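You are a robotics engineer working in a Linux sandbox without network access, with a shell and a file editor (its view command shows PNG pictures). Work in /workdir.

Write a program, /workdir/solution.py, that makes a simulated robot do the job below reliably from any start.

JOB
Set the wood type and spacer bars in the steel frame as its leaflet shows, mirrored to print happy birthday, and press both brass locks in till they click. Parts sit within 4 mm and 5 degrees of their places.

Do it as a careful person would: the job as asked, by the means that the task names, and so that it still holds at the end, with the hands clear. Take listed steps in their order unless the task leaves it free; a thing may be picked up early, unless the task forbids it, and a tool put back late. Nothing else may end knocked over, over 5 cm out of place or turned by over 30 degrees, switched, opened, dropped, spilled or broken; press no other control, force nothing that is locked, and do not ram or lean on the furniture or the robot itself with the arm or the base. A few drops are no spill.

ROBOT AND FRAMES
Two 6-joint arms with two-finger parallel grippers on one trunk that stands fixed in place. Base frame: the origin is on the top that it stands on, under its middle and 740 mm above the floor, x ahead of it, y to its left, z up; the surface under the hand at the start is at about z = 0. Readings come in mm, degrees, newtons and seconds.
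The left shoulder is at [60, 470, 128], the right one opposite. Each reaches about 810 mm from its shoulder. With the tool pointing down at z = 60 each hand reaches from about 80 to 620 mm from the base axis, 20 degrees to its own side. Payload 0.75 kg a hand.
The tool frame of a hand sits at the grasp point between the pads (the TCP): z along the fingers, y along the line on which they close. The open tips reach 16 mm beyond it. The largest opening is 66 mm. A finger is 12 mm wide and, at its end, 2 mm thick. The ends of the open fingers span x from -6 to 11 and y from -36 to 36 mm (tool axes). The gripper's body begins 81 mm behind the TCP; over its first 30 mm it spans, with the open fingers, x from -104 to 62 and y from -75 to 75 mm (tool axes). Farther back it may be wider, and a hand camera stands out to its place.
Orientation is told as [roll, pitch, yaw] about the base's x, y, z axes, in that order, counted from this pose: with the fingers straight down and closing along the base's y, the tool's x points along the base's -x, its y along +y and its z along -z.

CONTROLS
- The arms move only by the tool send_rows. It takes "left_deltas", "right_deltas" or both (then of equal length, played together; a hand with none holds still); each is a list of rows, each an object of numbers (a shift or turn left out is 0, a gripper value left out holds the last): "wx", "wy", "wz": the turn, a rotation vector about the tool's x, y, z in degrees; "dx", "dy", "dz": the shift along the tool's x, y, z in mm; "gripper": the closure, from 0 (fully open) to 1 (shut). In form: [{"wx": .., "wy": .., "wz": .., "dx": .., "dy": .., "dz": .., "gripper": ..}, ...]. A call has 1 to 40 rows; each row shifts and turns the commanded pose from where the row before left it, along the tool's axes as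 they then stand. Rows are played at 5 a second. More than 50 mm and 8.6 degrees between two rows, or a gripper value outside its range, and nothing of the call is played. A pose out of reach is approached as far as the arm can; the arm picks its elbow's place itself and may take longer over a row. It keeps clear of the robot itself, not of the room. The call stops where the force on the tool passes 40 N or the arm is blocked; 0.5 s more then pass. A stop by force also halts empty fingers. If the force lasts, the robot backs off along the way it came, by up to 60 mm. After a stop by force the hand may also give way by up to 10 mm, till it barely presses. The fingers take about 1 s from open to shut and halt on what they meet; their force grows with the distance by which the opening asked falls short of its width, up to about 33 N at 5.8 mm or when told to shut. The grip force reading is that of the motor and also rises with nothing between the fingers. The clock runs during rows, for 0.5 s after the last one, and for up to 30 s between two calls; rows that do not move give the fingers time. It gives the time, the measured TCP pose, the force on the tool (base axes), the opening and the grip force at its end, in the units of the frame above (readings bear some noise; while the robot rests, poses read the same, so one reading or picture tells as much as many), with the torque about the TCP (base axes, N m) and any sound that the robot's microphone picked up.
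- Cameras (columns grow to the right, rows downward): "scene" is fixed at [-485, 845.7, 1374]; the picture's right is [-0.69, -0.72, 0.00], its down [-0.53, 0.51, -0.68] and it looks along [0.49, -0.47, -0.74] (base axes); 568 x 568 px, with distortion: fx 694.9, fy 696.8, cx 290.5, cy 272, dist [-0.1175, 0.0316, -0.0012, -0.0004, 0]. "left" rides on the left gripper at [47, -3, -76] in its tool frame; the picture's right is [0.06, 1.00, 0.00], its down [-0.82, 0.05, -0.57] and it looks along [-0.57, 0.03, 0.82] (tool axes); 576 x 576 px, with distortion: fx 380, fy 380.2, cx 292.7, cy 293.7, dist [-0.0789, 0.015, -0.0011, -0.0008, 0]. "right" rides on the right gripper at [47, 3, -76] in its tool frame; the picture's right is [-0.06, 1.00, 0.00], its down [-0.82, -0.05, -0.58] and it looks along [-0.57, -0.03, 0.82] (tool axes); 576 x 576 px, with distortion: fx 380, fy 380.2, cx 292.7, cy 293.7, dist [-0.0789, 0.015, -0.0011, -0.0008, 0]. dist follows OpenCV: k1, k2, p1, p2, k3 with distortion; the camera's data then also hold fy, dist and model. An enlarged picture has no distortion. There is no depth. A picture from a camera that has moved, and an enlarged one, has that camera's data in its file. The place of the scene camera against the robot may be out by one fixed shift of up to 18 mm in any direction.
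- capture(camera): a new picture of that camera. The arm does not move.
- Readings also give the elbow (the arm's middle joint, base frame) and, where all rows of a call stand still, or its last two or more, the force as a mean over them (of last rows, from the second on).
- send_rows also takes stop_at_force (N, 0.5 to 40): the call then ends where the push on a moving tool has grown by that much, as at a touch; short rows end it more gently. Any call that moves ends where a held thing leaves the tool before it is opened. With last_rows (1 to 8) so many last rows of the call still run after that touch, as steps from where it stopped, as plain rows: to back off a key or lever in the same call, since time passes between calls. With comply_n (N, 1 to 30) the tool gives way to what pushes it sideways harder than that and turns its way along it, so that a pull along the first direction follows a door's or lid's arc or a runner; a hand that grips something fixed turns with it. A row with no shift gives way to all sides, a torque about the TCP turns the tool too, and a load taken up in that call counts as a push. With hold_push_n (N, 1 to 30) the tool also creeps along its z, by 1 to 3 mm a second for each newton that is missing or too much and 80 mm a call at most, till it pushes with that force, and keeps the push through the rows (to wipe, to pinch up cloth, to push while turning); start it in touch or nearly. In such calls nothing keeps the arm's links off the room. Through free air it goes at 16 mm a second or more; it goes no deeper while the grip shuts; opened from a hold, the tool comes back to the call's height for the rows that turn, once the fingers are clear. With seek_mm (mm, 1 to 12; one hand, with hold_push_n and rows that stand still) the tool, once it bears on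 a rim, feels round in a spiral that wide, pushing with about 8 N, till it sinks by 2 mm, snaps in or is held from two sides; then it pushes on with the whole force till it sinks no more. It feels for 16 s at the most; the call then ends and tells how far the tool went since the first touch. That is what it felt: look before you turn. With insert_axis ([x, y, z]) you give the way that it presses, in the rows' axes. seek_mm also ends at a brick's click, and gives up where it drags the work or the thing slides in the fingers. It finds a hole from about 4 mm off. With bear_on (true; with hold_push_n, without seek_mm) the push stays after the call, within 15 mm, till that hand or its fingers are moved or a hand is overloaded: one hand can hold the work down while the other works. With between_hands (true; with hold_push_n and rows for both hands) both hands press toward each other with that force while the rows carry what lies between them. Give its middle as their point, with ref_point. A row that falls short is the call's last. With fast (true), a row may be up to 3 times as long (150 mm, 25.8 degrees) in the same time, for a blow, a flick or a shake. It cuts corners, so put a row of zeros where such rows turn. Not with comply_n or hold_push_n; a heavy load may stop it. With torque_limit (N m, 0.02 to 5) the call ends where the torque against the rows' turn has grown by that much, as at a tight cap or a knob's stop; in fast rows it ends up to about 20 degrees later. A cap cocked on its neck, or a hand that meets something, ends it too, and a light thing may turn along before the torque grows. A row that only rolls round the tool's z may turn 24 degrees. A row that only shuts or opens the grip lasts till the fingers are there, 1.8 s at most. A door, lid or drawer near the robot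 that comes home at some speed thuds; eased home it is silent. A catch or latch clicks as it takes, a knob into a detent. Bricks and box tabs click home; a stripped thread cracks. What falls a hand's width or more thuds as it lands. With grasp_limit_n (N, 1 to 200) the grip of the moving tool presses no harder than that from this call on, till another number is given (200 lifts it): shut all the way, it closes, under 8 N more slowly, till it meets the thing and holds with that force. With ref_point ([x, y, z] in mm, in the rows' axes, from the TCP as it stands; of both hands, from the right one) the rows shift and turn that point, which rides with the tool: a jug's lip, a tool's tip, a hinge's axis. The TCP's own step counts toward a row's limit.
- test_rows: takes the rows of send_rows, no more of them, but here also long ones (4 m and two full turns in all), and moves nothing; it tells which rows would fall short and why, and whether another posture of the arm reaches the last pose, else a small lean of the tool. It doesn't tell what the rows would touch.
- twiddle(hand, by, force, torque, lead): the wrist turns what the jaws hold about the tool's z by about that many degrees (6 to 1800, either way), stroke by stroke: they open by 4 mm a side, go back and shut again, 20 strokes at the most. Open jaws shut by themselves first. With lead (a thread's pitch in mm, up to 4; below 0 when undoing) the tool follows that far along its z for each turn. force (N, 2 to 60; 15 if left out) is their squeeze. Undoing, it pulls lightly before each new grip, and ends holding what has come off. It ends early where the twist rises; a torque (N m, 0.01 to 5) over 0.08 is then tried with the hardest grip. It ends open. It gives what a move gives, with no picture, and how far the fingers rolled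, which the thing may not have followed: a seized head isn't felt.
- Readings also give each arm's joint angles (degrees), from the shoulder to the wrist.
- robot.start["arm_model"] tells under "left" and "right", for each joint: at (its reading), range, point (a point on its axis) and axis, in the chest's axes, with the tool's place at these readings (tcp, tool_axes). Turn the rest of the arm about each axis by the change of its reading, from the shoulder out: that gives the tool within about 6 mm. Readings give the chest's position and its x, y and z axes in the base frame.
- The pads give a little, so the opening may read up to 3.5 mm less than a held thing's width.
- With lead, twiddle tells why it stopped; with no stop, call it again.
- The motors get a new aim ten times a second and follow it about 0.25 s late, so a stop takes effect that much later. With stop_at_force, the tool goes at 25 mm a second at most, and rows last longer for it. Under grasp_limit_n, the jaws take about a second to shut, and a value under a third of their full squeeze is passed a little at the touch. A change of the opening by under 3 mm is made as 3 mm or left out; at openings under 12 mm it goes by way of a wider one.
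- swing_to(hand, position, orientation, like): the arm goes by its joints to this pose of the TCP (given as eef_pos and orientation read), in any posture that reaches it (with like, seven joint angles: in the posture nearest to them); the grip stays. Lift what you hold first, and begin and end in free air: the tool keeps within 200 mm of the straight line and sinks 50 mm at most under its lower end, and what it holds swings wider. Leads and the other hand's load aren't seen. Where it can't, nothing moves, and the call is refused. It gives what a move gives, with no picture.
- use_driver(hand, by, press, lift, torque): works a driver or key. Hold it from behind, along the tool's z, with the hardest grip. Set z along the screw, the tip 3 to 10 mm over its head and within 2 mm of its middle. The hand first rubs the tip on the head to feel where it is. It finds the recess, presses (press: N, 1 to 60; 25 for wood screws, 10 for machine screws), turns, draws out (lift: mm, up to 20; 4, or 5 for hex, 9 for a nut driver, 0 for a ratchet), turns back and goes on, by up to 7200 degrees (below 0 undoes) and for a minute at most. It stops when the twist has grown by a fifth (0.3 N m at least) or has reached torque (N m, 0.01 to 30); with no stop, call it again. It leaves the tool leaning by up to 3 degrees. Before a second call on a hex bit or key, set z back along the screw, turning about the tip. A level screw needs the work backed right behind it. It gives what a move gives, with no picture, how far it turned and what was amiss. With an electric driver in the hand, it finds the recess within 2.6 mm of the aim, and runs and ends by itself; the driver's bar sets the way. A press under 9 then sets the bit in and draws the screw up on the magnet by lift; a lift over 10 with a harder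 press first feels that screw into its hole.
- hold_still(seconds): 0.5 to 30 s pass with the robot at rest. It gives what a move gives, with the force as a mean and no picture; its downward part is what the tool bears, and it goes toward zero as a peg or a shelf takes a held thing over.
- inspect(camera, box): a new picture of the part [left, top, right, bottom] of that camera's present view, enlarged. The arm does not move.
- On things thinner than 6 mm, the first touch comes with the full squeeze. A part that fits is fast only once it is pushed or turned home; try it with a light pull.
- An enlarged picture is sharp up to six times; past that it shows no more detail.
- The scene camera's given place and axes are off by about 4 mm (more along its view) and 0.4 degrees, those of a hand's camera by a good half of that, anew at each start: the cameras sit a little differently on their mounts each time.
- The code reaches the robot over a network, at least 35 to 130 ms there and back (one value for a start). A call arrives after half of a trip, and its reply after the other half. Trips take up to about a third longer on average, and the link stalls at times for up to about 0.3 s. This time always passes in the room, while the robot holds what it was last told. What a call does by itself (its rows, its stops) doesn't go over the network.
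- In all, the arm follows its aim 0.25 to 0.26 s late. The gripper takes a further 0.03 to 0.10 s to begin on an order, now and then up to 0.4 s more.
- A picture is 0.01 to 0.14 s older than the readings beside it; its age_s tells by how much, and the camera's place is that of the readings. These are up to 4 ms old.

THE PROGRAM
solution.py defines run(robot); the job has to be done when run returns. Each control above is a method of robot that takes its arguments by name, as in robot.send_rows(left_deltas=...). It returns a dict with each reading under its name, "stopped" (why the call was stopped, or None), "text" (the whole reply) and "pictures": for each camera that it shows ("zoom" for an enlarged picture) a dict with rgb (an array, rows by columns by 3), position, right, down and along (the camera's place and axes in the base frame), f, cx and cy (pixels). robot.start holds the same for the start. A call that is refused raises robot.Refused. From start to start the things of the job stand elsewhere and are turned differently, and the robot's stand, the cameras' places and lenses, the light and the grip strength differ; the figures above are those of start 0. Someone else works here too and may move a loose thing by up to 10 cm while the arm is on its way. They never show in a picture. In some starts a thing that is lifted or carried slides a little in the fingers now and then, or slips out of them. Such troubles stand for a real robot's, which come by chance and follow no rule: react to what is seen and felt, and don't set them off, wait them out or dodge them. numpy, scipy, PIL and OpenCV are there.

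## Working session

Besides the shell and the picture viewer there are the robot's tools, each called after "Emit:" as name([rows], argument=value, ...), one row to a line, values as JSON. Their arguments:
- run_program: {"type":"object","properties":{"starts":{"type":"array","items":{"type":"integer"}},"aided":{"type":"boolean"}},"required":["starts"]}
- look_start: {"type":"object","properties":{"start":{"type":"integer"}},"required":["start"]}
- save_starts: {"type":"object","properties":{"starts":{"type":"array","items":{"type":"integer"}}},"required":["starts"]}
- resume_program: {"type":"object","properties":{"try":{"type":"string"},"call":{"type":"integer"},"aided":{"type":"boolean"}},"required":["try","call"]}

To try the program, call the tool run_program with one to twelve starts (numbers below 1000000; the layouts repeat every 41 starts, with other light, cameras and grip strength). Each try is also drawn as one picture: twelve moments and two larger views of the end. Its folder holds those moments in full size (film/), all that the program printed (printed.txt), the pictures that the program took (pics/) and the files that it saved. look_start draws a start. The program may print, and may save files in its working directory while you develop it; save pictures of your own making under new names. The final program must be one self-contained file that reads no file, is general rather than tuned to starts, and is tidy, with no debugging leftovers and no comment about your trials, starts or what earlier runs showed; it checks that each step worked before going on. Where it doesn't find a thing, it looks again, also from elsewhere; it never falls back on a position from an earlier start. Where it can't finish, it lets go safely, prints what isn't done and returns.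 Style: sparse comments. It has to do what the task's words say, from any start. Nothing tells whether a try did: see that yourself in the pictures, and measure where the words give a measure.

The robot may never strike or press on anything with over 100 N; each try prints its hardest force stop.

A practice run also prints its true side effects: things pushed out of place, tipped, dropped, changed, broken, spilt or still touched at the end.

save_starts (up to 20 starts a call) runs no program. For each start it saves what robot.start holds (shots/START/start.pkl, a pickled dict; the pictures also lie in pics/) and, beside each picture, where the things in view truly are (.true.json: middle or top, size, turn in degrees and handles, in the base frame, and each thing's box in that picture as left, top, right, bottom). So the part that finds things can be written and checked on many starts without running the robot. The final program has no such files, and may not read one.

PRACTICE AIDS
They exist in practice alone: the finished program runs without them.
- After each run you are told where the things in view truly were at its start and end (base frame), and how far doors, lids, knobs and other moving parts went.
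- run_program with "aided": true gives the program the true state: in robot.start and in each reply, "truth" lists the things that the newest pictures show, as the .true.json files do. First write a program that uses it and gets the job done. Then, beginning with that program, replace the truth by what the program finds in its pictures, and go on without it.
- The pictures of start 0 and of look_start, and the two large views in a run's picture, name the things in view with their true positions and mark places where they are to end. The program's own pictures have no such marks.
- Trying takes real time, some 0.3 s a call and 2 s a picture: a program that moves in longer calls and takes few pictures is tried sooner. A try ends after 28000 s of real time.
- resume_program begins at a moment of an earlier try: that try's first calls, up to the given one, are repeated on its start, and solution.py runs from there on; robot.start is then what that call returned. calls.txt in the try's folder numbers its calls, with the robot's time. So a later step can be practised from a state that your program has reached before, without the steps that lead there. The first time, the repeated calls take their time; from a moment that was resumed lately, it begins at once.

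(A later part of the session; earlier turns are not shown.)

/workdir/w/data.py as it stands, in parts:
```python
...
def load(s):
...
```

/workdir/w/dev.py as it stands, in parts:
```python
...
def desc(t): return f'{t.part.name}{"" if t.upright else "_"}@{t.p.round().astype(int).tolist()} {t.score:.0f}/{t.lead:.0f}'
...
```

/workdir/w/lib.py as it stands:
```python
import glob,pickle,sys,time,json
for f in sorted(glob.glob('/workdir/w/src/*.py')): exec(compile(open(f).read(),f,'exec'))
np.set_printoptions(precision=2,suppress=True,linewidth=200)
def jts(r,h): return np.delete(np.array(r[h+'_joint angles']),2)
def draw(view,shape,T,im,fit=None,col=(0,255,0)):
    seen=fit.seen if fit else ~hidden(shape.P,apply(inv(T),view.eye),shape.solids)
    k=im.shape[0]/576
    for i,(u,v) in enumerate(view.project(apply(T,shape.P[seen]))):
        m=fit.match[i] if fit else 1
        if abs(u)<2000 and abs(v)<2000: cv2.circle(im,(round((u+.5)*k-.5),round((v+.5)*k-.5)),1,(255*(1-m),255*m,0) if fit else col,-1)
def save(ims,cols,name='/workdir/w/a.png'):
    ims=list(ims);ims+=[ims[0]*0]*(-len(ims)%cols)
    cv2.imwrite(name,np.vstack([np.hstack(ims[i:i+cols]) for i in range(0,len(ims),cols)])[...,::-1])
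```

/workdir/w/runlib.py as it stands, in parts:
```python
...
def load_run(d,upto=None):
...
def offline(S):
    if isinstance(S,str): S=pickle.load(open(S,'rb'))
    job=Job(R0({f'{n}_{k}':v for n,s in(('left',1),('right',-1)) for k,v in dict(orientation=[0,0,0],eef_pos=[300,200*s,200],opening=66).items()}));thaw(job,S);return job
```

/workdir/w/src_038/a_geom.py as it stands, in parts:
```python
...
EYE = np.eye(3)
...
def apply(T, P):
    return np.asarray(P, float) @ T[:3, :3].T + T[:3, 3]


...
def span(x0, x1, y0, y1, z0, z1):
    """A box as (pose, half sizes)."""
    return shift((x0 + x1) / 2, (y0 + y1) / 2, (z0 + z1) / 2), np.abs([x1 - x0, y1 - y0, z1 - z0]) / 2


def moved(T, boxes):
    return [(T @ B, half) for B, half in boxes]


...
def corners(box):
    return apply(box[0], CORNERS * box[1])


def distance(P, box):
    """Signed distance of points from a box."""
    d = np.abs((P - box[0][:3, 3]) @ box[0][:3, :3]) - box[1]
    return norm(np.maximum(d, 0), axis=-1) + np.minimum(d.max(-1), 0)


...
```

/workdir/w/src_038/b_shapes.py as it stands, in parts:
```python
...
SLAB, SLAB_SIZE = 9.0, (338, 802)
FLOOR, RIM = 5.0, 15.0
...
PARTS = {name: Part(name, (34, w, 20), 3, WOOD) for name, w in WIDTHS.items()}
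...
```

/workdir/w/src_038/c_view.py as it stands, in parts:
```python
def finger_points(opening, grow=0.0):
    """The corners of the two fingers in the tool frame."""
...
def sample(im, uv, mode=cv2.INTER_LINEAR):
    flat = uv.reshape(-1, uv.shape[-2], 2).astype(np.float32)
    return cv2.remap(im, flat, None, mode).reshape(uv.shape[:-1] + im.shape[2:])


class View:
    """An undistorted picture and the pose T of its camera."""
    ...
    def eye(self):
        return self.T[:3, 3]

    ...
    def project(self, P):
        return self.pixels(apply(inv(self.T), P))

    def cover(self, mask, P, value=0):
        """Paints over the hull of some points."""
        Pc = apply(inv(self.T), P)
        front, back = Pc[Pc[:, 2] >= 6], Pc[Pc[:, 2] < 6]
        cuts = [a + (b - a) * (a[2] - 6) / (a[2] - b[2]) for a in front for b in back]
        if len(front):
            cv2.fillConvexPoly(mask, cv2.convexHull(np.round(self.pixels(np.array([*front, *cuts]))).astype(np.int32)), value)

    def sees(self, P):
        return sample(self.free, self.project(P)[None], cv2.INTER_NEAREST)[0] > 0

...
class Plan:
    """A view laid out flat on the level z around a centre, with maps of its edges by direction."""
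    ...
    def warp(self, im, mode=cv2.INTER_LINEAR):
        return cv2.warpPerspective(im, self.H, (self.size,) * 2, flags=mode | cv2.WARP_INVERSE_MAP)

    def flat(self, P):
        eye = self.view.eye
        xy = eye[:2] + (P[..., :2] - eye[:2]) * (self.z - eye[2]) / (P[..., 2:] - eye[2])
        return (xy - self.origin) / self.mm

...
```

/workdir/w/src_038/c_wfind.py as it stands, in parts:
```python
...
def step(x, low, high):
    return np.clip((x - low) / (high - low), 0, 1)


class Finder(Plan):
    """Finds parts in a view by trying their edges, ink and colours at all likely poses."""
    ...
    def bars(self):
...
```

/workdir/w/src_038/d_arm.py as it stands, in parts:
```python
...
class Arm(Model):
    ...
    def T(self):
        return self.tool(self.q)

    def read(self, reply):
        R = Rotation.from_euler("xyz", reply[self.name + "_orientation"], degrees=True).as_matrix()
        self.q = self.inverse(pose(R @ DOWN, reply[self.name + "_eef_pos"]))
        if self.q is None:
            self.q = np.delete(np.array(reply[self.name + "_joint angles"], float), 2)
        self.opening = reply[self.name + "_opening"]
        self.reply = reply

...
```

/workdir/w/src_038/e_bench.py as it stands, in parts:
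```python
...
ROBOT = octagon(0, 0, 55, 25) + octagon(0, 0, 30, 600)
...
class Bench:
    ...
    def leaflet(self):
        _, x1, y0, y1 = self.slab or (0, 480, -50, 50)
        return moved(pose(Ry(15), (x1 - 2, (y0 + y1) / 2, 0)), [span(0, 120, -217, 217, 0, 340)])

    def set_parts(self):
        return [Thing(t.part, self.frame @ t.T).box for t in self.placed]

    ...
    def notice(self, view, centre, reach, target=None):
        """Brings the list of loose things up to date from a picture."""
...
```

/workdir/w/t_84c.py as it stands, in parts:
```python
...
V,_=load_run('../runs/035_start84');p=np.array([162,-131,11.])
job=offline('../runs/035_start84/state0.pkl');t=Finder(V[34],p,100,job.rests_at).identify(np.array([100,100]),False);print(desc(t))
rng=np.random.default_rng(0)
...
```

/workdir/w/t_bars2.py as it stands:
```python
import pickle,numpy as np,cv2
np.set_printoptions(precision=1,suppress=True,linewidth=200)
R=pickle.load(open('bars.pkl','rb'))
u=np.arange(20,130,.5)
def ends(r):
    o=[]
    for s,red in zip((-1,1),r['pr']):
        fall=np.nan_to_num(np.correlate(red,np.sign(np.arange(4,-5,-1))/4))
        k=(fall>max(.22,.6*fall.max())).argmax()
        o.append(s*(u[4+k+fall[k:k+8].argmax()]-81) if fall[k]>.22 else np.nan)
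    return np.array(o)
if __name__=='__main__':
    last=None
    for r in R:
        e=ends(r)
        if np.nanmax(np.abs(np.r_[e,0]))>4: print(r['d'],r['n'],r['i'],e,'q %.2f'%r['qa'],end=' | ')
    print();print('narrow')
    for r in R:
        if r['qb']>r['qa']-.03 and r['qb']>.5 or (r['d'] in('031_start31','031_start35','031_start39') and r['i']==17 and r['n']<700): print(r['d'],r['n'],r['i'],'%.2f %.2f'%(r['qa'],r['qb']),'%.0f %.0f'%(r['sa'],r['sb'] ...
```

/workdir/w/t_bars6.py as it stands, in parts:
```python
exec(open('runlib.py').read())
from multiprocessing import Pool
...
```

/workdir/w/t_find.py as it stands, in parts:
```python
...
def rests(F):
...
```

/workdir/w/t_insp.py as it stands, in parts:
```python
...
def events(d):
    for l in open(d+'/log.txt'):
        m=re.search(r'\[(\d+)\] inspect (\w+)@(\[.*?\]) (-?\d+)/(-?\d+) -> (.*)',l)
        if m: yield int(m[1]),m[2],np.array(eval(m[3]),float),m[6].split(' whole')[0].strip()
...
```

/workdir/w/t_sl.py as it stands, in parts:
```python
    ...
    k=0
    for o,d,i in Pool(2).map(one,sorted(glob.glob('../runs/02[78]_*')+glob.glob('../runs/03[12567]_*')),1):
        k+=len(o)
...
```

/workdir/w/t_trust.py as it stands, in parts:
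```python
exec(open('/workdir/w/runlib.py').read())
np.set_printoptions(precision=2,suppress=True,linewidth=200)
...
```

```bash
cd /workdir/w; cat t_bars6.py; echo ------; cat t_bars5.py; cat > t_gl.py <<'E'
exec(open('runlib.py').read())
d='../runs/038_start124'
V,_=load_run(d)
ims=[]
for n,v in V.items():
    b=os.path.basename(v.file)[:3]
    if b not in sys.argv[1:]: continue
    job=offline(v.state)
    c=(v.eye+v.T[:3,2]*(v.eye[2]/-v.T[2,2])*0.8)
    v=copy.copy(v);v.free=v.free.copy()
    for box in [*ROBOT, *job.leaflet(), *moved(job.frame, [span(-82, 82, -98, 98, 0, RIM)]), *job.set_parts()]: v.cover(v.free, corners(box))
    ray=v.T[:3,:3]@np.array([0,-0.28,1]);c=v.eye-ray*(v.eye[2]-20)/ray[2]
    f=Finder(v,c,150,job.rests_at)
    rgb=f.warp(v.rgb)
    print(b,n,c.round(),[desc(t)+' q%.2f'%t.quality for t in f.bars()])
    ims+=[rgb,np.dstack([(f.orange*255).astype(np.uint8)]*3)]
save(ims,6)
E
python3 t_gl.py 239 241 244 246 261 264 279 281 290 293 297 300
```

```text
exec(open('runlib.py').read())
from multiprocessing import Pool
def one(d):
    V,_=load_run(d);out=[]
    for n,v in V.items():
        if v.state['active']!=v.arm: continue
        job=offline(v.state);arm=job.active
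        if not arm.held or arm.held.part.kind!='bar': continue
        part, A = arm.held.part, np.kron(np.eye(2), arm.held.G[:3, :3])
        cov = A @ doubt(3, 0.7, 3, 1.5, 4, 1.5) @ A.T
        pads = moved(v.tool, [span(-4, 12, s * (arm.opening / 2 + 1), s * (arm.opening / 2 + 9), -30, 16) for s in (-1, 1)])
        bare = v.unmasked();G0=arm.held.G.copy()
        a = track(bare, part, v.tool @ inv(arm.held.G), cov, pads);sl=bare.bar_slide(a.T)
        if abs(sl)<3: continue
        b=track(bare, part, a.T @ shift(y=sl), cov, pads);job.check_grip(arm,v)
        print(d,n,sl,'%.2f %.2f'%(a.quality,b.quality),(arm.held.G@inv(G0))[:3,3],flush=True)
if __name__=='__main__':
    Pool(2).map(one,['../runs/'+d for d in '028_start21 028_start26 031_start35 031_start39 031_start42 031_start43 028_start20'.split()],1)
------
from t_bars2 import *
from numpy.lib.stride_tricks import sliding_window_view
R=R+pickle.load(open('bars_held.pkl','rb'))
def new(r):
    o=[]
    for s,red in zip((-1,1),r['pr']):
        w=sliding_window_view(red,9);inner,outer=w[:,:4].mean(1),w[:,5:].mean(1)
        fall=np.nan_to_num(inner-outer)
        ends=(fall>.12)&(outer<.6*np.fmin.accumulate(inner))
        k=ends.argmax()
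        o.append(s*(u[4+k+fall[k:k+8].argmax()]-81) if ends[k] else np.nan)
    return np.array(o)
n0=n1=0
pick=[]
for r in R:
    a,b=ends(r),new(r);n0+=np.isfinite(a).sum();n1+=np.isfinite(b).sum()
    if np.abs(np.nan_to_num(a)-np.nan_to_num(b)).max()>3: print(r['d'],r['n'],r['i'],a,b);pick.append(r)
print(n0,n1,len(pick))
print([(r['d'],r['n'],new(r)) for r in R if r['i']<0 and np.abs(np.nan_to_num(new(r))).max()>4])
ims=[]
for r in pick[::len(pick)//24+1]:
    pl=np.full((170,500,3),255,np.uint8)
    for s,p in zip((-1,1),r['pr']):
        for x,y in zip(u,p):
            if y==y: cv2.circle(pl,(int(250+s*(x-15)*2),int(130-y*80)),1,(0,0,0),-1)
        cv2.line(pl,(250+s*132,0),(250+s*132,200),(0,0,255))
    cv2.line(pl,(0,130),(500,130),(255,0,0));cv2.putText(pl,f"{r['d']} {r['n']} {r['i']} {ends(r)} {new(r)}",(10,160),0,.5,0);cv2.rectangle(pl,(0,0),(499,169),0)
    ims.append(pl)
ims+=[ims[0]*0]*(-len(ims)%3)
cv2.imwrite('a.png',np.vstack([np.hstack(ims[i:i+3]) for i in range(0,len(ims),3)]))
sel=[r for r in R if (r['d'],r['n'],r['i']) in [('027_start50',589,0),('031_start35',61,-1),('031_start39',210,-1),('031_start42',266,-1),('031_start42',553,-1),('031_start43',350,-1),('031_start43',329,8),('031_start78',544,17)]]
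ims=[]
for r in sel:
    pl=np.full((170,460,3),255,np.uint8)
    for s,p in zip((-1,1),r['pr']):
        for x,y in zip(u,p):
            if y==y: cv2.circle(pl,(int(230+s*(x-15)*2),int(130-y*80)),1,(0,0,0),-1)
        cv2.line(pl,(230+s*132,0),(230+s*132,200),(0,0,255))
    cv2.line(pl,(0,130),(500,130),(255,0,0));cv2.putText(pl,f"{r['d']} {r['n']} {r['i']} {ends(r)} {new(r)}",(10,160),0,.5,0)
    ims.append(np.vstack([cv2.resize(cv2.imread(r['file']),(460,460)),pl]))
cv2.imwrite('a.png',np.vstack([np.hstack(ims[i:i+4]) for i in range(0,len(ims),4)]))
239 201 [359. 407.  20.] []
241 203 [518. 276.  20.] []
244 205 [518. 277.  20.] []
246 207 [358. 410.  20.] []
261 221 [467. 312.  20.] []
264 223 [314. 388.  20.] []
279 237 [ 470. -310.   20.] ['bar_@[411, -369, 17] 222/89 q0.80']
281 239 [ 311. -390.   20.] []
290 248 [ 289. -201.   20.] []
293 251 [518. 273.  20.] []
297 254 [ 409. -370.   20.] []
300 257 [519. 272.  20.] ['bar_@[519, 274, 20] 210/13 q0.60']
```

View /workdir/w/a.png

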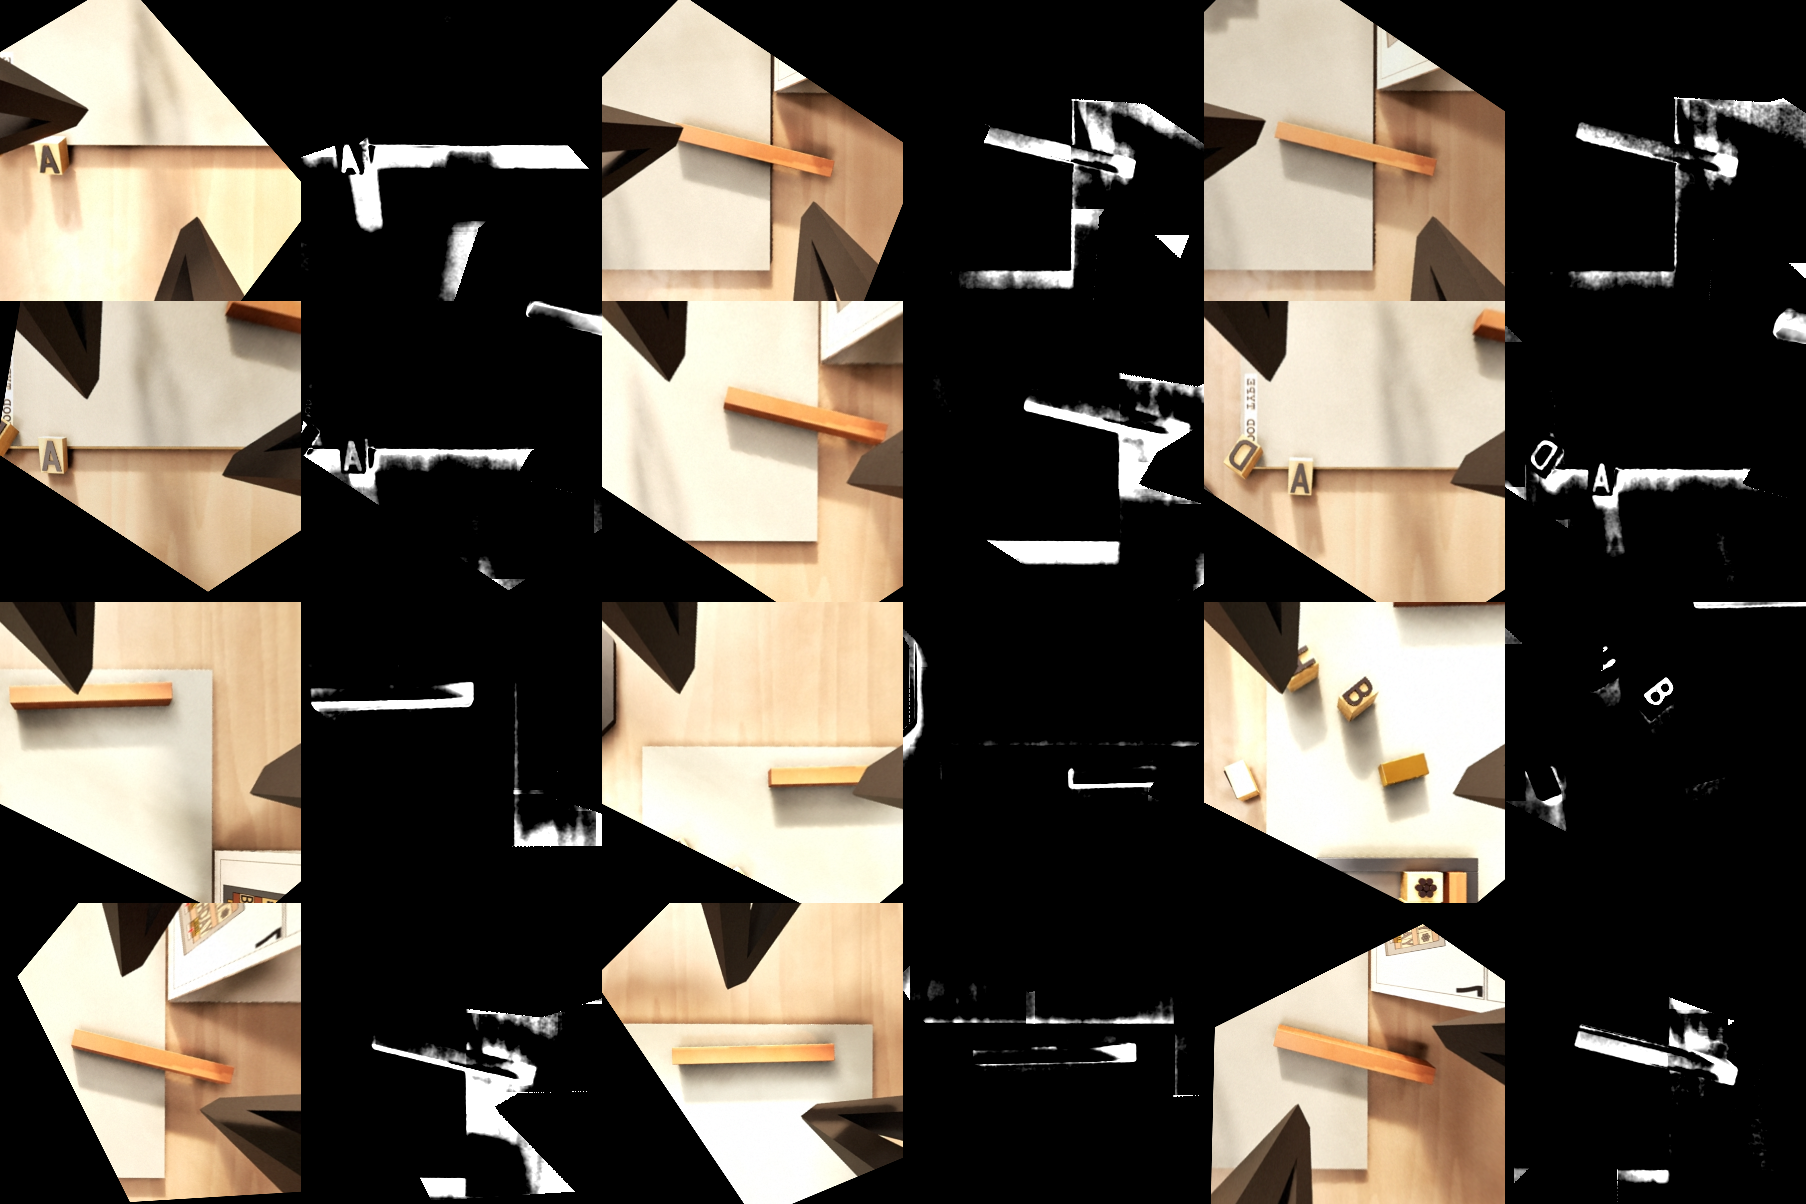

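```bash
cd /workdir/w; cat > t_bd.py <<'E'
exec(open('runlib.py').read())
import re
from multiprocessing import Pool
def one(d):
  try:
    L=open(d+'/log.txt').read().splitlines()
    V,_=load_run(d);bars=[];rests=[];last=None
    for l in L:
        m=re.search(r'\[(\d+)\] inspect \S+@\[.*?\] \S+ -> (\w+)@(\[.*?\])',l)
        if m: last=(int(m[1]),m[2],np.array(eval(m[3]),float))
        m=re.search(r'\[(\d+)\] pick \w+ True',l)
        if m and last and last[1].startswith('bar'):
            n,_,p=last
            r=re.search(r'rest \[(.*)\]',l)
            if not any(norm(p-q)<25 for q in rests) and len(bars)<3:
                v=V[max(i for i in V if i<=n)];job=offline(v.state)
                v=copy.copy(v);v.free=v.free.copy()
                t=min([t for t in job.things],key=lambda t:norm(t.p-p))
                found=job.notice(v,t.p,150,t)
                s=[f for f in found+job.things if f.part.kind=='bar' and norm(f.p-p)<8]
                if s: bars.append((int(m[1]),s[0].T))
            if r: rests.append(np.array(r[1].split(),float))
    if d.endswith('038_start124'):
        v=V[237];job=offline(v.state);bars.append((9999,Finder(v,(411,-369),150,job.rests_at).bars()[0].T))
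    S=pickle.load(open(d+'/state0.pkl','rb'))
    out=[]
    end=max([n for n,_ in bars]+[0])
    for n,v in V.items():
        if n>end or n<15: continue
        ray=v.T[:3,:3]@np.array([0,-0.28,1]);c=v.eye-ray*(v.eye[2]-20)/ray[2]
        if v.eye[2]<200 or norm(c[:2]-S['d']['frame'][:2,3])<100: continue
        if v.state['d']['slab'] is None and n<S['n']-26: continue
        if any(a['held'] for a in v.state['arms']): continue
        out.append(dict(d=d[8:],n=n,file=v.file,T=v.T,tool=v.tool,op=v.op,c=c,slab=S['d']['slab'],frame=S['d']['frame'],bars=[T for k,T in bars if k>n],nb=len(bars),survey=v.state['d']['slab'] is None))
    return out
  except Exception as e:
    print(d,repr(e));return []
if __name__=='__main__':
    R=sum(Pool(2).map(one,sorted(glob.glob('../runs/02[78]_*')+glob.glob('../runs/03[25678]_*')),1),[])
    pickle.dump(R,open('bd.pkl','wb'));print(len(R),len({r['d'] for r in R}),len({r['d'] for r in R if r['nb']==3}),sum(r['survey'] for r in R))
E
time python3 t_bd.py
```

```text
../runs/032_start81 FileNotFoundError(2, 'No such file or directory')
1270 83 75 830
real	7m40.165s
user	14m34.515s
sys	0m15.608s
```

```bash
cd /workdir/w; cat > bd.py <<'E'
exec(open('/workdir/w/runlib.py').read())
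R=pickle.load(open('bd.pkl','rb'))
class B0(Bench):
    def __init__(s,r): s.slab=r['slab'];s.frame=r['frame'];s.placed=[];s.things=[]
def getv(r):
    j=json.load(open(r['file'][:-3]+'json'));j['rgb']=np.array(Image.open(r['file']).convert('RGB'))
    v=View(j,r['T'])
    for P in finger_points(r['op'],1.0): v.cover(v.free,apply(r['tool'],P))
    job=B0(r)
    for box in [*ROBOT, *job.leaflet(), *moved(job.frame, [span(-82, 82, -98, 98, 0, RIM+10)])]: v.cover(v.free, corners(box))
    return v,job
E
cat > t_bc.py <<'E'
exec(open('bd.py').read())
rng=np.random.default_rng(0);rows=[]
bar=PARTS['bar']
for i,r in enumerate(R):
    if r['nb']<3: continue
    v,job=getv(r);rgb=cv2.blur(v.rgb,(3,3)).astype(np.float32)
    x0,x1,y0,y1=r['slab']
    P=np.c_[rng.uniform(30,620,1500),rng.uniform(-560,560,1500),np.zeros(1500)]
    out=np.max([x0-P[:,0],P[:,0]-x1,y0-P[:,1],P[:,1]-y1],0)
    P[out<0,2]=SLAB
    ok=v.sees(P)&(norm(P[:,:2]-v.eye[:2],axis=1)<280)&(np.abs(out)>8)
    for T in r['bars']: ok&=distance(P,(T,bar.half))>18
    c=sample(rgb,v.project(P)[None])[0]
    if (ok&(out<0)).sum()<10: continue
    ref=np.median(c[ok&(out<0)],0)
    for k in np.flatnonzero(ok)[:60]: rows.append((i,int(out[k]>0),*c[k],*ref))
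    for T in r['bars']:
        k=np.abs(T[2,:3]).argmax();up=EYE[k]*np.sign(T[2,k])*bar.half[k]
        Q=apply(T,up+np.outer(np.arange(-70,71,20),EYE[1]))
        ok=v.sees(Q)&(norm(Q[:,:2]-v.eye[:2],axis=1)<250)
        for cc in sample(rgb,v.project(Q)[None])[0][ok]: rows.append((i,2,*cc,*ref))
rows=np.array(rows);np.save('bc.npy',rows)
E
time python3 t_bc.py; cat > t_bp.py <<'E'
import numpy as np,cv2
A=np.load('bc.npy');L=np.log(A[:,2:5]+10);Lr=np.log(A[:,5:8]+10);k=A[:,1].astype(int)
def plot(x,y,xr,yr,sel,title):
    im=np.full((600,600,3),255,np.uint8)
    for t in np.arange(-2,7,.2):
        u=int((t-xr[0])/(xr[1]-xr[0])*600);w=int(600-(t-yr[0])/(yr[1]-yr[0])*600)
        cv2.line(im,(u,0),(u,600),(225,)*3);cv2.line(im,(0,w),(600,w),(225,)*3);cv2.putText(im,'%.1f'%t,(u,595),0,.4,0);cv2.putText(im,'%.1f'%t,(2,w),0,.4,0)
    for c,col in enumerate([(160,160,160),(200,80,0),(0,0,255)]):
        for a,b in zip(x[sel&(k==c)],y[sel&(k==c)]): cv2.circle(im,(int((a-xr[0])/(xr[1]-xr[0])*600),int(600-(b-yr[0])/(yr[1]-yr[0])*600)),1 if c==2 else 0,col,-1)
    cv2.putText(im,title,(40,20),0,.6,0);return im
clip=A[:,2]>246
a,b=L[:,0]-L[:,1],L[:,1]-L[:,2];D=L-Lr;ar,br=D[:,0]-D[:,1],D[:,1]-D[:,2]
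ims=[plot(a,b,(-.2,1.2),(-.2,1.4),~clip&(A[:,2]>70),'R-G, G-B unclipped'),plot(a,b,(-.2,1.2),(-.2,1.4),clip,'clipped'),plot(L[:,0],a+b,(4.2,5.7),(-.2,2.2),k>=0,'R, R-B'),
plot(ar,br,(-.2,1.2),(-.2,1.4),~clip&(A[:,2]>70),'rel slab unclipped'),plot(ar,br,(-.2,1.2),(-.2,1.4),clip,'rel clipped'),plot(L[:,0],ar+br,(4.2,5.7),(-.2,2.2),k>=0,'R, R-B rel')]
cv2.imwrite('a.png',np.vstack([np.hstack(ims[:3]),np.hstack(ims[3:])]));print(np.bincount(k),np.bincount(k[clip]))
E
python3 t_bp.py
```

```text
[36159 34218  5706] [3912 6364  801]
real	0m31.614s
user	0m30.011s
sys	0m1.001s
```

View /workdir/w/a.png

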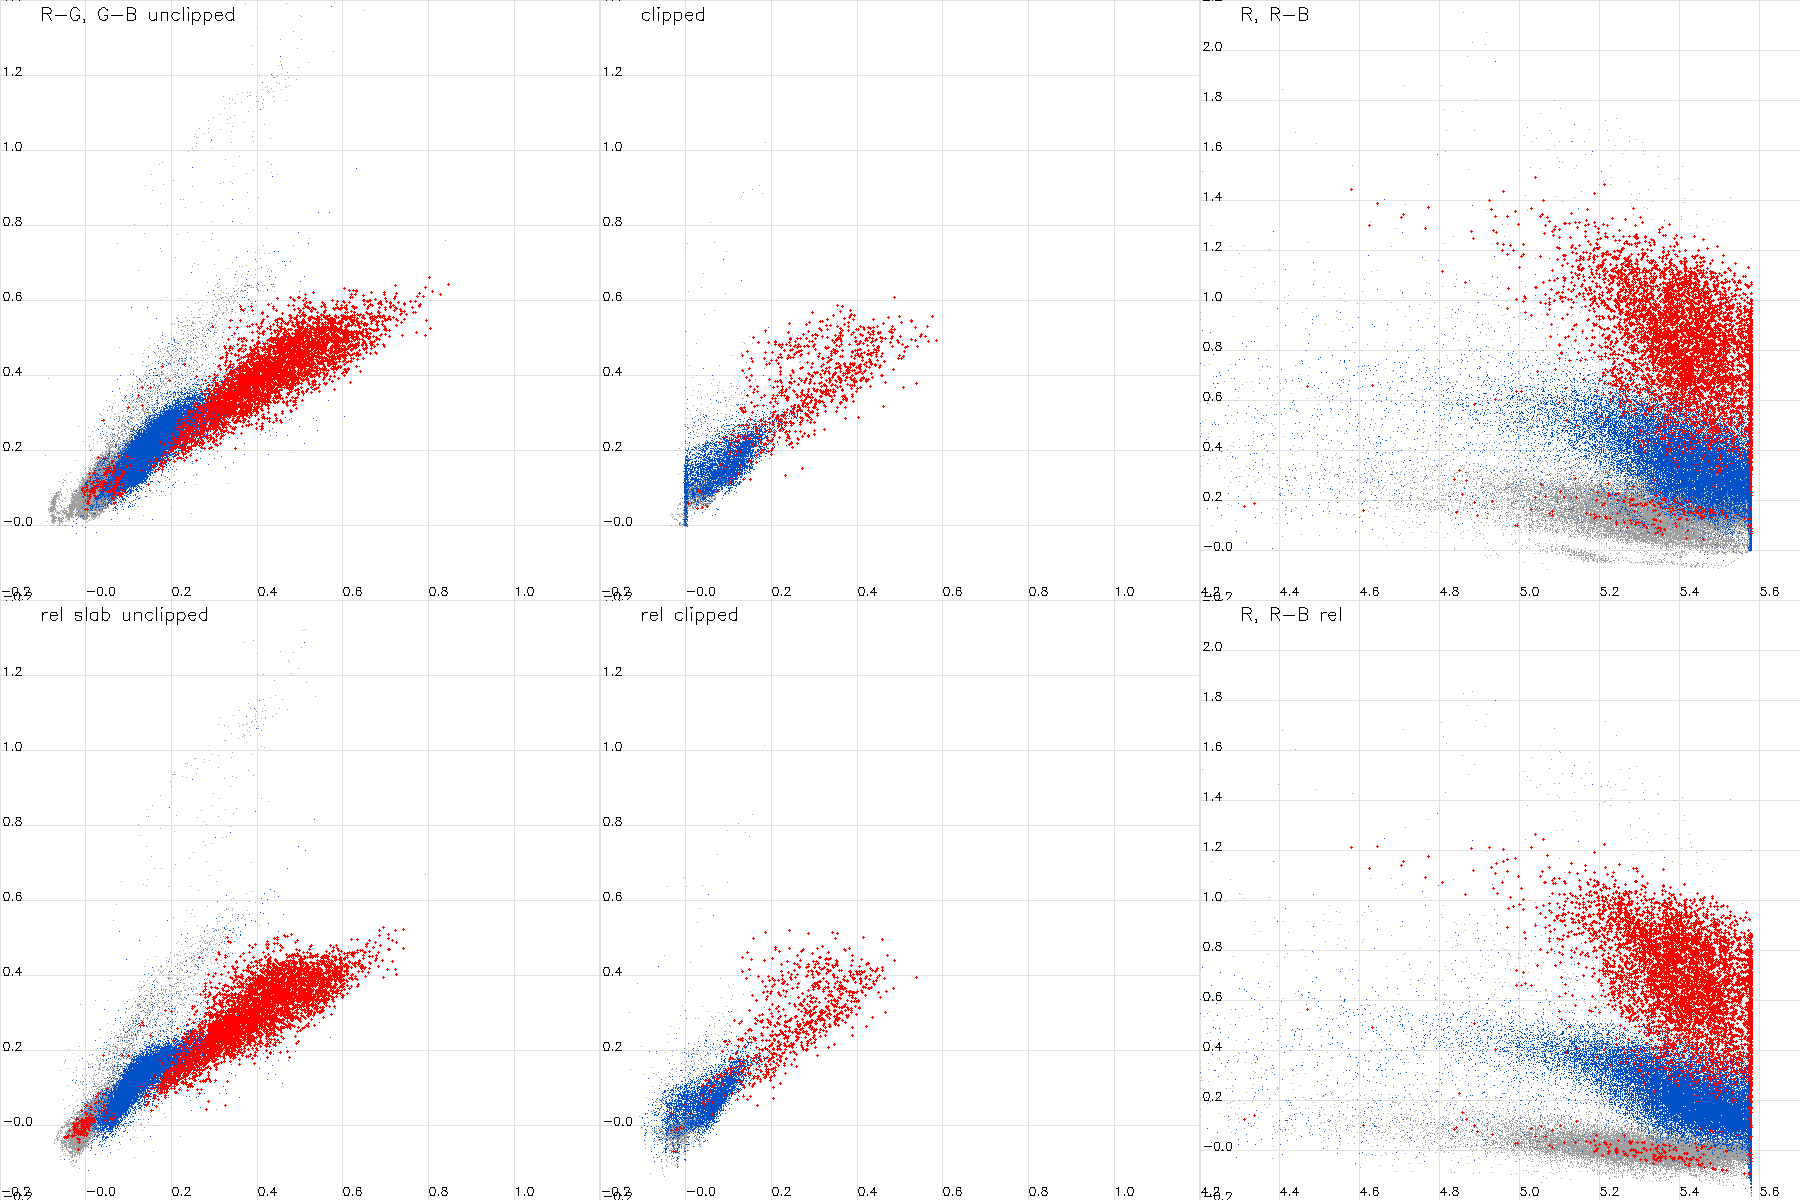

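```bash
cd /workdir/w; cat > t_bq.py <<'E'
exec(open('bd.py').read())
bar=PARTS['bar'];C=[]
for i,r in enumerate(R):
    if r['nb']<3: continue
    v,job=getv(r)
    p=Plan(v,v.eye if r['survey'] else r['c'],SLAB+14,250 if r['survey'] else 150,2.0)
    rgb=p.warp(cv2.GaussianBlur(v.rgb,(0,0),0.9))
    lab=np.zeros(rgb.shape[:2],np.uint8)
    for k,T in enumerate(r['bars']):
        m=cv2.fillConvexPoly(lab*0,cv2.convexHull(np.round(p.flat(corners((T,bar.half)))).astype(np.int32)),1)
        lab[cv2.dilate(m,np.ones((9,9)))>0]=9;lab[cv2.erode(m,np.ones((3,3)))>0]=k+1
    C.append((i,rgb,p.free,lab))
pickle.dump(C,open('bq.pkl','wb'))
E
python3 t_bq.py; cat > t_br.py <<'E'
exec(open('bd.py').read())
C=pickle.load(open('bq.pkl','rb'))
K=np.ones((17,17),np.uint8)
def base(rgb,free):
    L=np.log(rgb.astype(np.float32)+10)
    red, yellow = L[..., 0] - L[..., 1], 2.2 * L[..., 1] - L[..., 2] - 1.2 * L[..., 0]
    yellow=yellow-(np.median(yellow[free>0]) if free.any() else 0)
    return L,red,yellow,step(L[..., 0], 5.5, 5.56)
def old(rgb,free):
    L,red,yellow,bright=base(rgb,free)
    ruddy = cv2.morphologyEx((red - 0.8 * yellow) * free, cv2.MORPH_TOPHAT, K)
    return step(ruddy, 0.1, 0.22) * step(L[..., 0], 4.2, 4.6) * step(0.1 * bright - yellow, -0.06, 0) * free
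def tophat(m,free):
    return m-cv2.dilate(cv2.erode(np.where(free>0,m,999).astype(np.float32),K)*(cv2.dilate(free,K)>0),K)
def mk(lo,hi,b,y0=-0.06,y1=0,th=True,w=(1,0,-1)):
    def f(rgb,free):
        L,red,yellow,bright=base(rgb,free)
        s=rgb.astype(np.float32)@np.float32(w)
        if th==2: s=tophat(s,free)
        elif th: s=cv2.morphologyEx(s*free, cv2.MORPH_TOPHAT, K)
        else: s=s-np.percentile(s[(free>0)&(L[...,0]>4.8)],15)
        return step(s,lo,hi)*step(b*bright-yellow,y0,y1)*free
    return f
def ev(f,name):
    pos=[];fp=[];big=0;worst=[]
    for i,rgb,free,lab in C:
        o=f(rgb,free)
        for k in (1,2,3):
            m=(lab==k)&(free>0)
            if m.sum()>350: pos.append(o[m].mean());worst.append((pos[-1],i))
        neg=(o*(lab==0));fp.append(neg.sum())
        n,l,st,_=cv2.connectedComponentsWithStats(cv2.morphologyEx((neg>.5).astype(np.uint8),cv2.MORPH_OPEN,np.ones((3,3))))
        big+=(st[1:,4]>175).sum()
    print('%-28s'%name,len(pos),'pos q',np.percentile(pos,[2,4,7,10,25,50]),'fp',np.percentile(fp,[50,90,99]).round(),'big',big,flush=True)
    return sorted(worst)
if __name__=='__main__':
    ev(old,'old')
    for a in [(30,60,.1,-.06,0,1),(30,60,.3,-.06,0,1),(30,60,.3,-.06,0,2),(20,50,.3,-.06,0,2),(50,80,.3,-.06,0,0),(60,90,.3,-.06,0,0),(30,60,.4,-.1,-.03,2),(15,35,.3,-.06,0,2,(1,-1,0))]: ev(mk(*a),str(a))
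E
time python3 t_br.py
```

```text
old                          770 pos q [0.   0.25 0.49 0.73 0.92 0.99] fp [ 678. 1550. 2370.] big 795
(30, 60, 0.1, -0.06, 0, 1)   770 pos q [0.   0.32 0.64 0.7  0.85 0.94] fp [ 265.  601. 1062.] big 264
(30, 60, 0.3, -0.06, 0, 1)   770 pos q [0.   0.35 0.67 0.73 0.86 0.95] fp [ 307.  689. 1190.] big 267
(30, 60, 0.3, -0.06, 0, 2)   770 pos q [0.   0.07 0.52 0.62 0.8  0.92] fp [ 69. 290. 786.] big 70
(20, 50, 0.3, -0.06, 0, 2)   770 pos q [0.   0.09 0.59 0.68 0.85 0.95] fp [127. 484. 958.] big 141
(50, 80, 0.3, -0.06, 0, 0)   770 pos q [0.   0.18 0.42 0.55 0.75 0.9 ] fp [ 245. 1313. 3629.] big 319
(60, 90, 0.3, -0.06, 0, 0)   770 pos q [0.   0.03 0.25 0.37 0.64 0.83] fp [  28.  476. 1817.] big 141
(30, 60, 0.4, -0.1, -0.03, 2) 770 pos q [0.   0.08 0.52 0.62 0.8  0.92] fp [ 93. 345. 839.] big 79
(15, 35, 0.3, -0.06, 0, 2, (1, -1, 0)) 770 pos q [0.   0.09 0.59 0.68 0.87 0.96] fp [  37.  360. 1038.] big 120
real	0m18.583s
user	0m17.189s
sys	0m1.555s
```

```bash
cd /workdir/w; cat > t_bs.py <<'E'
from t_br import *
def mk2(lo,hi,al,b,be=0,y0=-0.06,y1=0,br=(5.5,5.56),k=17):
    def f(rgb,free):
        L,red,yellow,bright=base(rgb,free);bright=step(L[...,0],*br)
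        r,g,bl=np.moveaxis(rgb.astype(np.float32),2,0)
        s=r-g+(be+al*bright)*(g-bl)
        s=cv2.morphologyEx(np.where(free>0,s,np.float32(255)),cv2.MORPH_TOPHAT,np.ones((k,k),np.uint8))
        return step(s,lo,hi)*step(b*bright-yellow,y0,y1)*free
    return f
if __name__=='__main__':
  for a in [(15,35,0,.3),(15,35,.3,.3),(15,35,.5,.3),(15,35,.5,.4),(12,32,.4,.35),(18,40,.5,.35),(15,35,.4,.35,0,-.1,-.03),(15,35,.4,.35,.2),(15,35,.4,.35,-.2),(15,35,.4,.35,0,-.06,0,(5.53,5.57)),(15,35,.4,.35,0,-.06,0,(5.5,5.56),22)]: W=ev(mk2(*a),str(a))
  f=mk2(15,35,.4,.35);W=ev(f,'x');D={c[0]:c for c in C};ims=[]
  print([(R[i]['d'],R[i]['n'],round(float(s),2)) for s,i in W[:60]])
  for s,i in W[24:60:2]+[w for w in W if R[w[1]]['d']=='038_start124'][:6]:
    _,rgb,free,lab=D[i];g=lambda o:np.dstack([(o*255).astype(np.uint8)]*3)
    a=rgb.copy();a[cv2.morphologyEx((lab>0).astype(np.uint8),cv2.MORPH_GRADIENT,np.ones((2,2)))>0]=(0,0,255)
    ims+=[cv2.resize(x,(210,210)) for x in (a,g(old(rgb,free)),g(f(rgb,free)))]
  save(ims,9)
E
python3 t_bs.py
```

```text
(15, 35, 0, 0.3)             770 pos q [0.   0.09 0.59 0.68 0.87 0.96] fp [  37.  360. 1038.] big 120
(15, 35, 0.3, 0.3)           770 pos q [0.   0.1  0.62 0.71 0.88 0.96] fp [ 67. 358. 965.] big 109
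(15, 35, 0.5, 0.3)           770 pos q [0.   0.11 0.62 0.71 0.89 0.96] fp [  98.  432. 1069.] big 113
(15, 35, 0.5, 0.4)           770 pos q [0.   0.11 0.62 0.71 0.89 0.96] fp [ 102.  444. 1073.] big 114
(12, 32, 0.4, 0.35)          770 pos q [0.   0.12 0.65 0.73 0.9  0.97] fp [ 124.  524. 1279.] big 154
(18, 40, 0.5, 0.35)          770 pos q [0.   0.1  0.6  0.68 0.86 0.95] fp [ 70. 326. 852.] big 73
(15, 35, 0.4, 0.35, 0, -0.1, -0.03) 770 pos q [0.   0.11 0.62 0.71 0.89 0.96] fp [  96.  417. 1034.] big 121
(15, 35, 0.4, 0.35, 0.2)     770 pos q [0.   0.12 0.63 0.72 0.89 0.96] fp [ 120.  478. 1121.] big 149
(15, 35, 0.4, 0.35, -0.2)    770 pos q [0.   0.09 0.6  0.7  0.88 0.96] fp [ 53. 315. 905.] big 84
(15, 35, 0.4, 0.35, 0, -0.06, 0, (5.53, 5.57)) 770 pos q [0.   0.1  0.62 0.71 0.89 0.96] fp [ 66. 345. 911.] big 93
(15, 35, 0.4, 0.35, 0, -0.06, 0, (5.5, 5.56), 22) 770 pos q [0.   0.22 0.68 0.75 0.9  0.97] fp [ 129.  548. 1408.] big 181
x                            770 pos q [0.   0.11 0.62 0.71 0.89 0.96] fp [  84.  391. 1010.] big 111
[('027_start50', 40, 0.0), ('027_start50', 42, 0.0), ('035_start76', 50, 0.0), ('036_start101', 218, 0.0), ('036_start134', 40, 0.0), ('036_start134', 42, 0.0), ('036_start134', 44, 0.0), ('036_start134', 53, 0.0), ('036_start134', 55, 0.0), ('037_start105', 40, 0.0), ('037_start105', 42, 0.0), ('037_start105', 55, 0.0), ('037_start95', 37, 0.0), ('037_start95', 56, 0.0), ('038_start132', 40, 0.0), ('038_start132', 42, 0.0), ('038_start132', 53, 0.0), ('038_start132', 55, 0.0), ('035_start76', 44, 0.0), ('028_start27', 53, 0.0), ('035_start73', 40, 0.01), ('035_start76', 53, 0.01), ('035_start73', 56, 0.02), ('036_start134', 28, 0.02), ('035_start76', 40, 0.04), ('036_start101', 40, 0.04), ('027_start50', 53, 0.06), ('032_start93', 28, 0.07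), ('036_start101', 42, 0.07), ('036_start101', 55, 0.07), ('036_start101', 53, 0.09), ('038_start68', 53, 0.11), ('038_start160', 28, 0.13), ('032_start119', 28, 0.17), ('027_start6', 37, 0.18), ('038_start132', 44, 0.24), ('038_start124', 207, 0.26), ('027_start50', 44, 0.41), ('027_start48', 37, 0.48), ('038_start136', 53, 0.48), ('036_start148', 44, 0.52), ('037_start102', 53, 0.52), ('038_start136', 44, 0.52), ('028_start66', 44, 0.53), ('036_start148', 34, 0.56), ('037_start95', 44, 0.57), ('027_start14', 53, 0.57), ('038_start118', 55, 0.57), ('035_start83', 203, 0.57), ('027_start54', 44, 0.58), ('032_start77', 55, 0.59), ('027_start54', 53, 0.6), ('032_start61', 53, 0.6), ('035_start115', 189, 0.62), ('038_start118', 53, 0.62), ('036_start51', 55, 0.63), ('027_start50', 42, 0.65), ('037_start89', 210, 0.65), ('036_start148', 407, 0.66), ('032_start77', 53, 0.66)]
```

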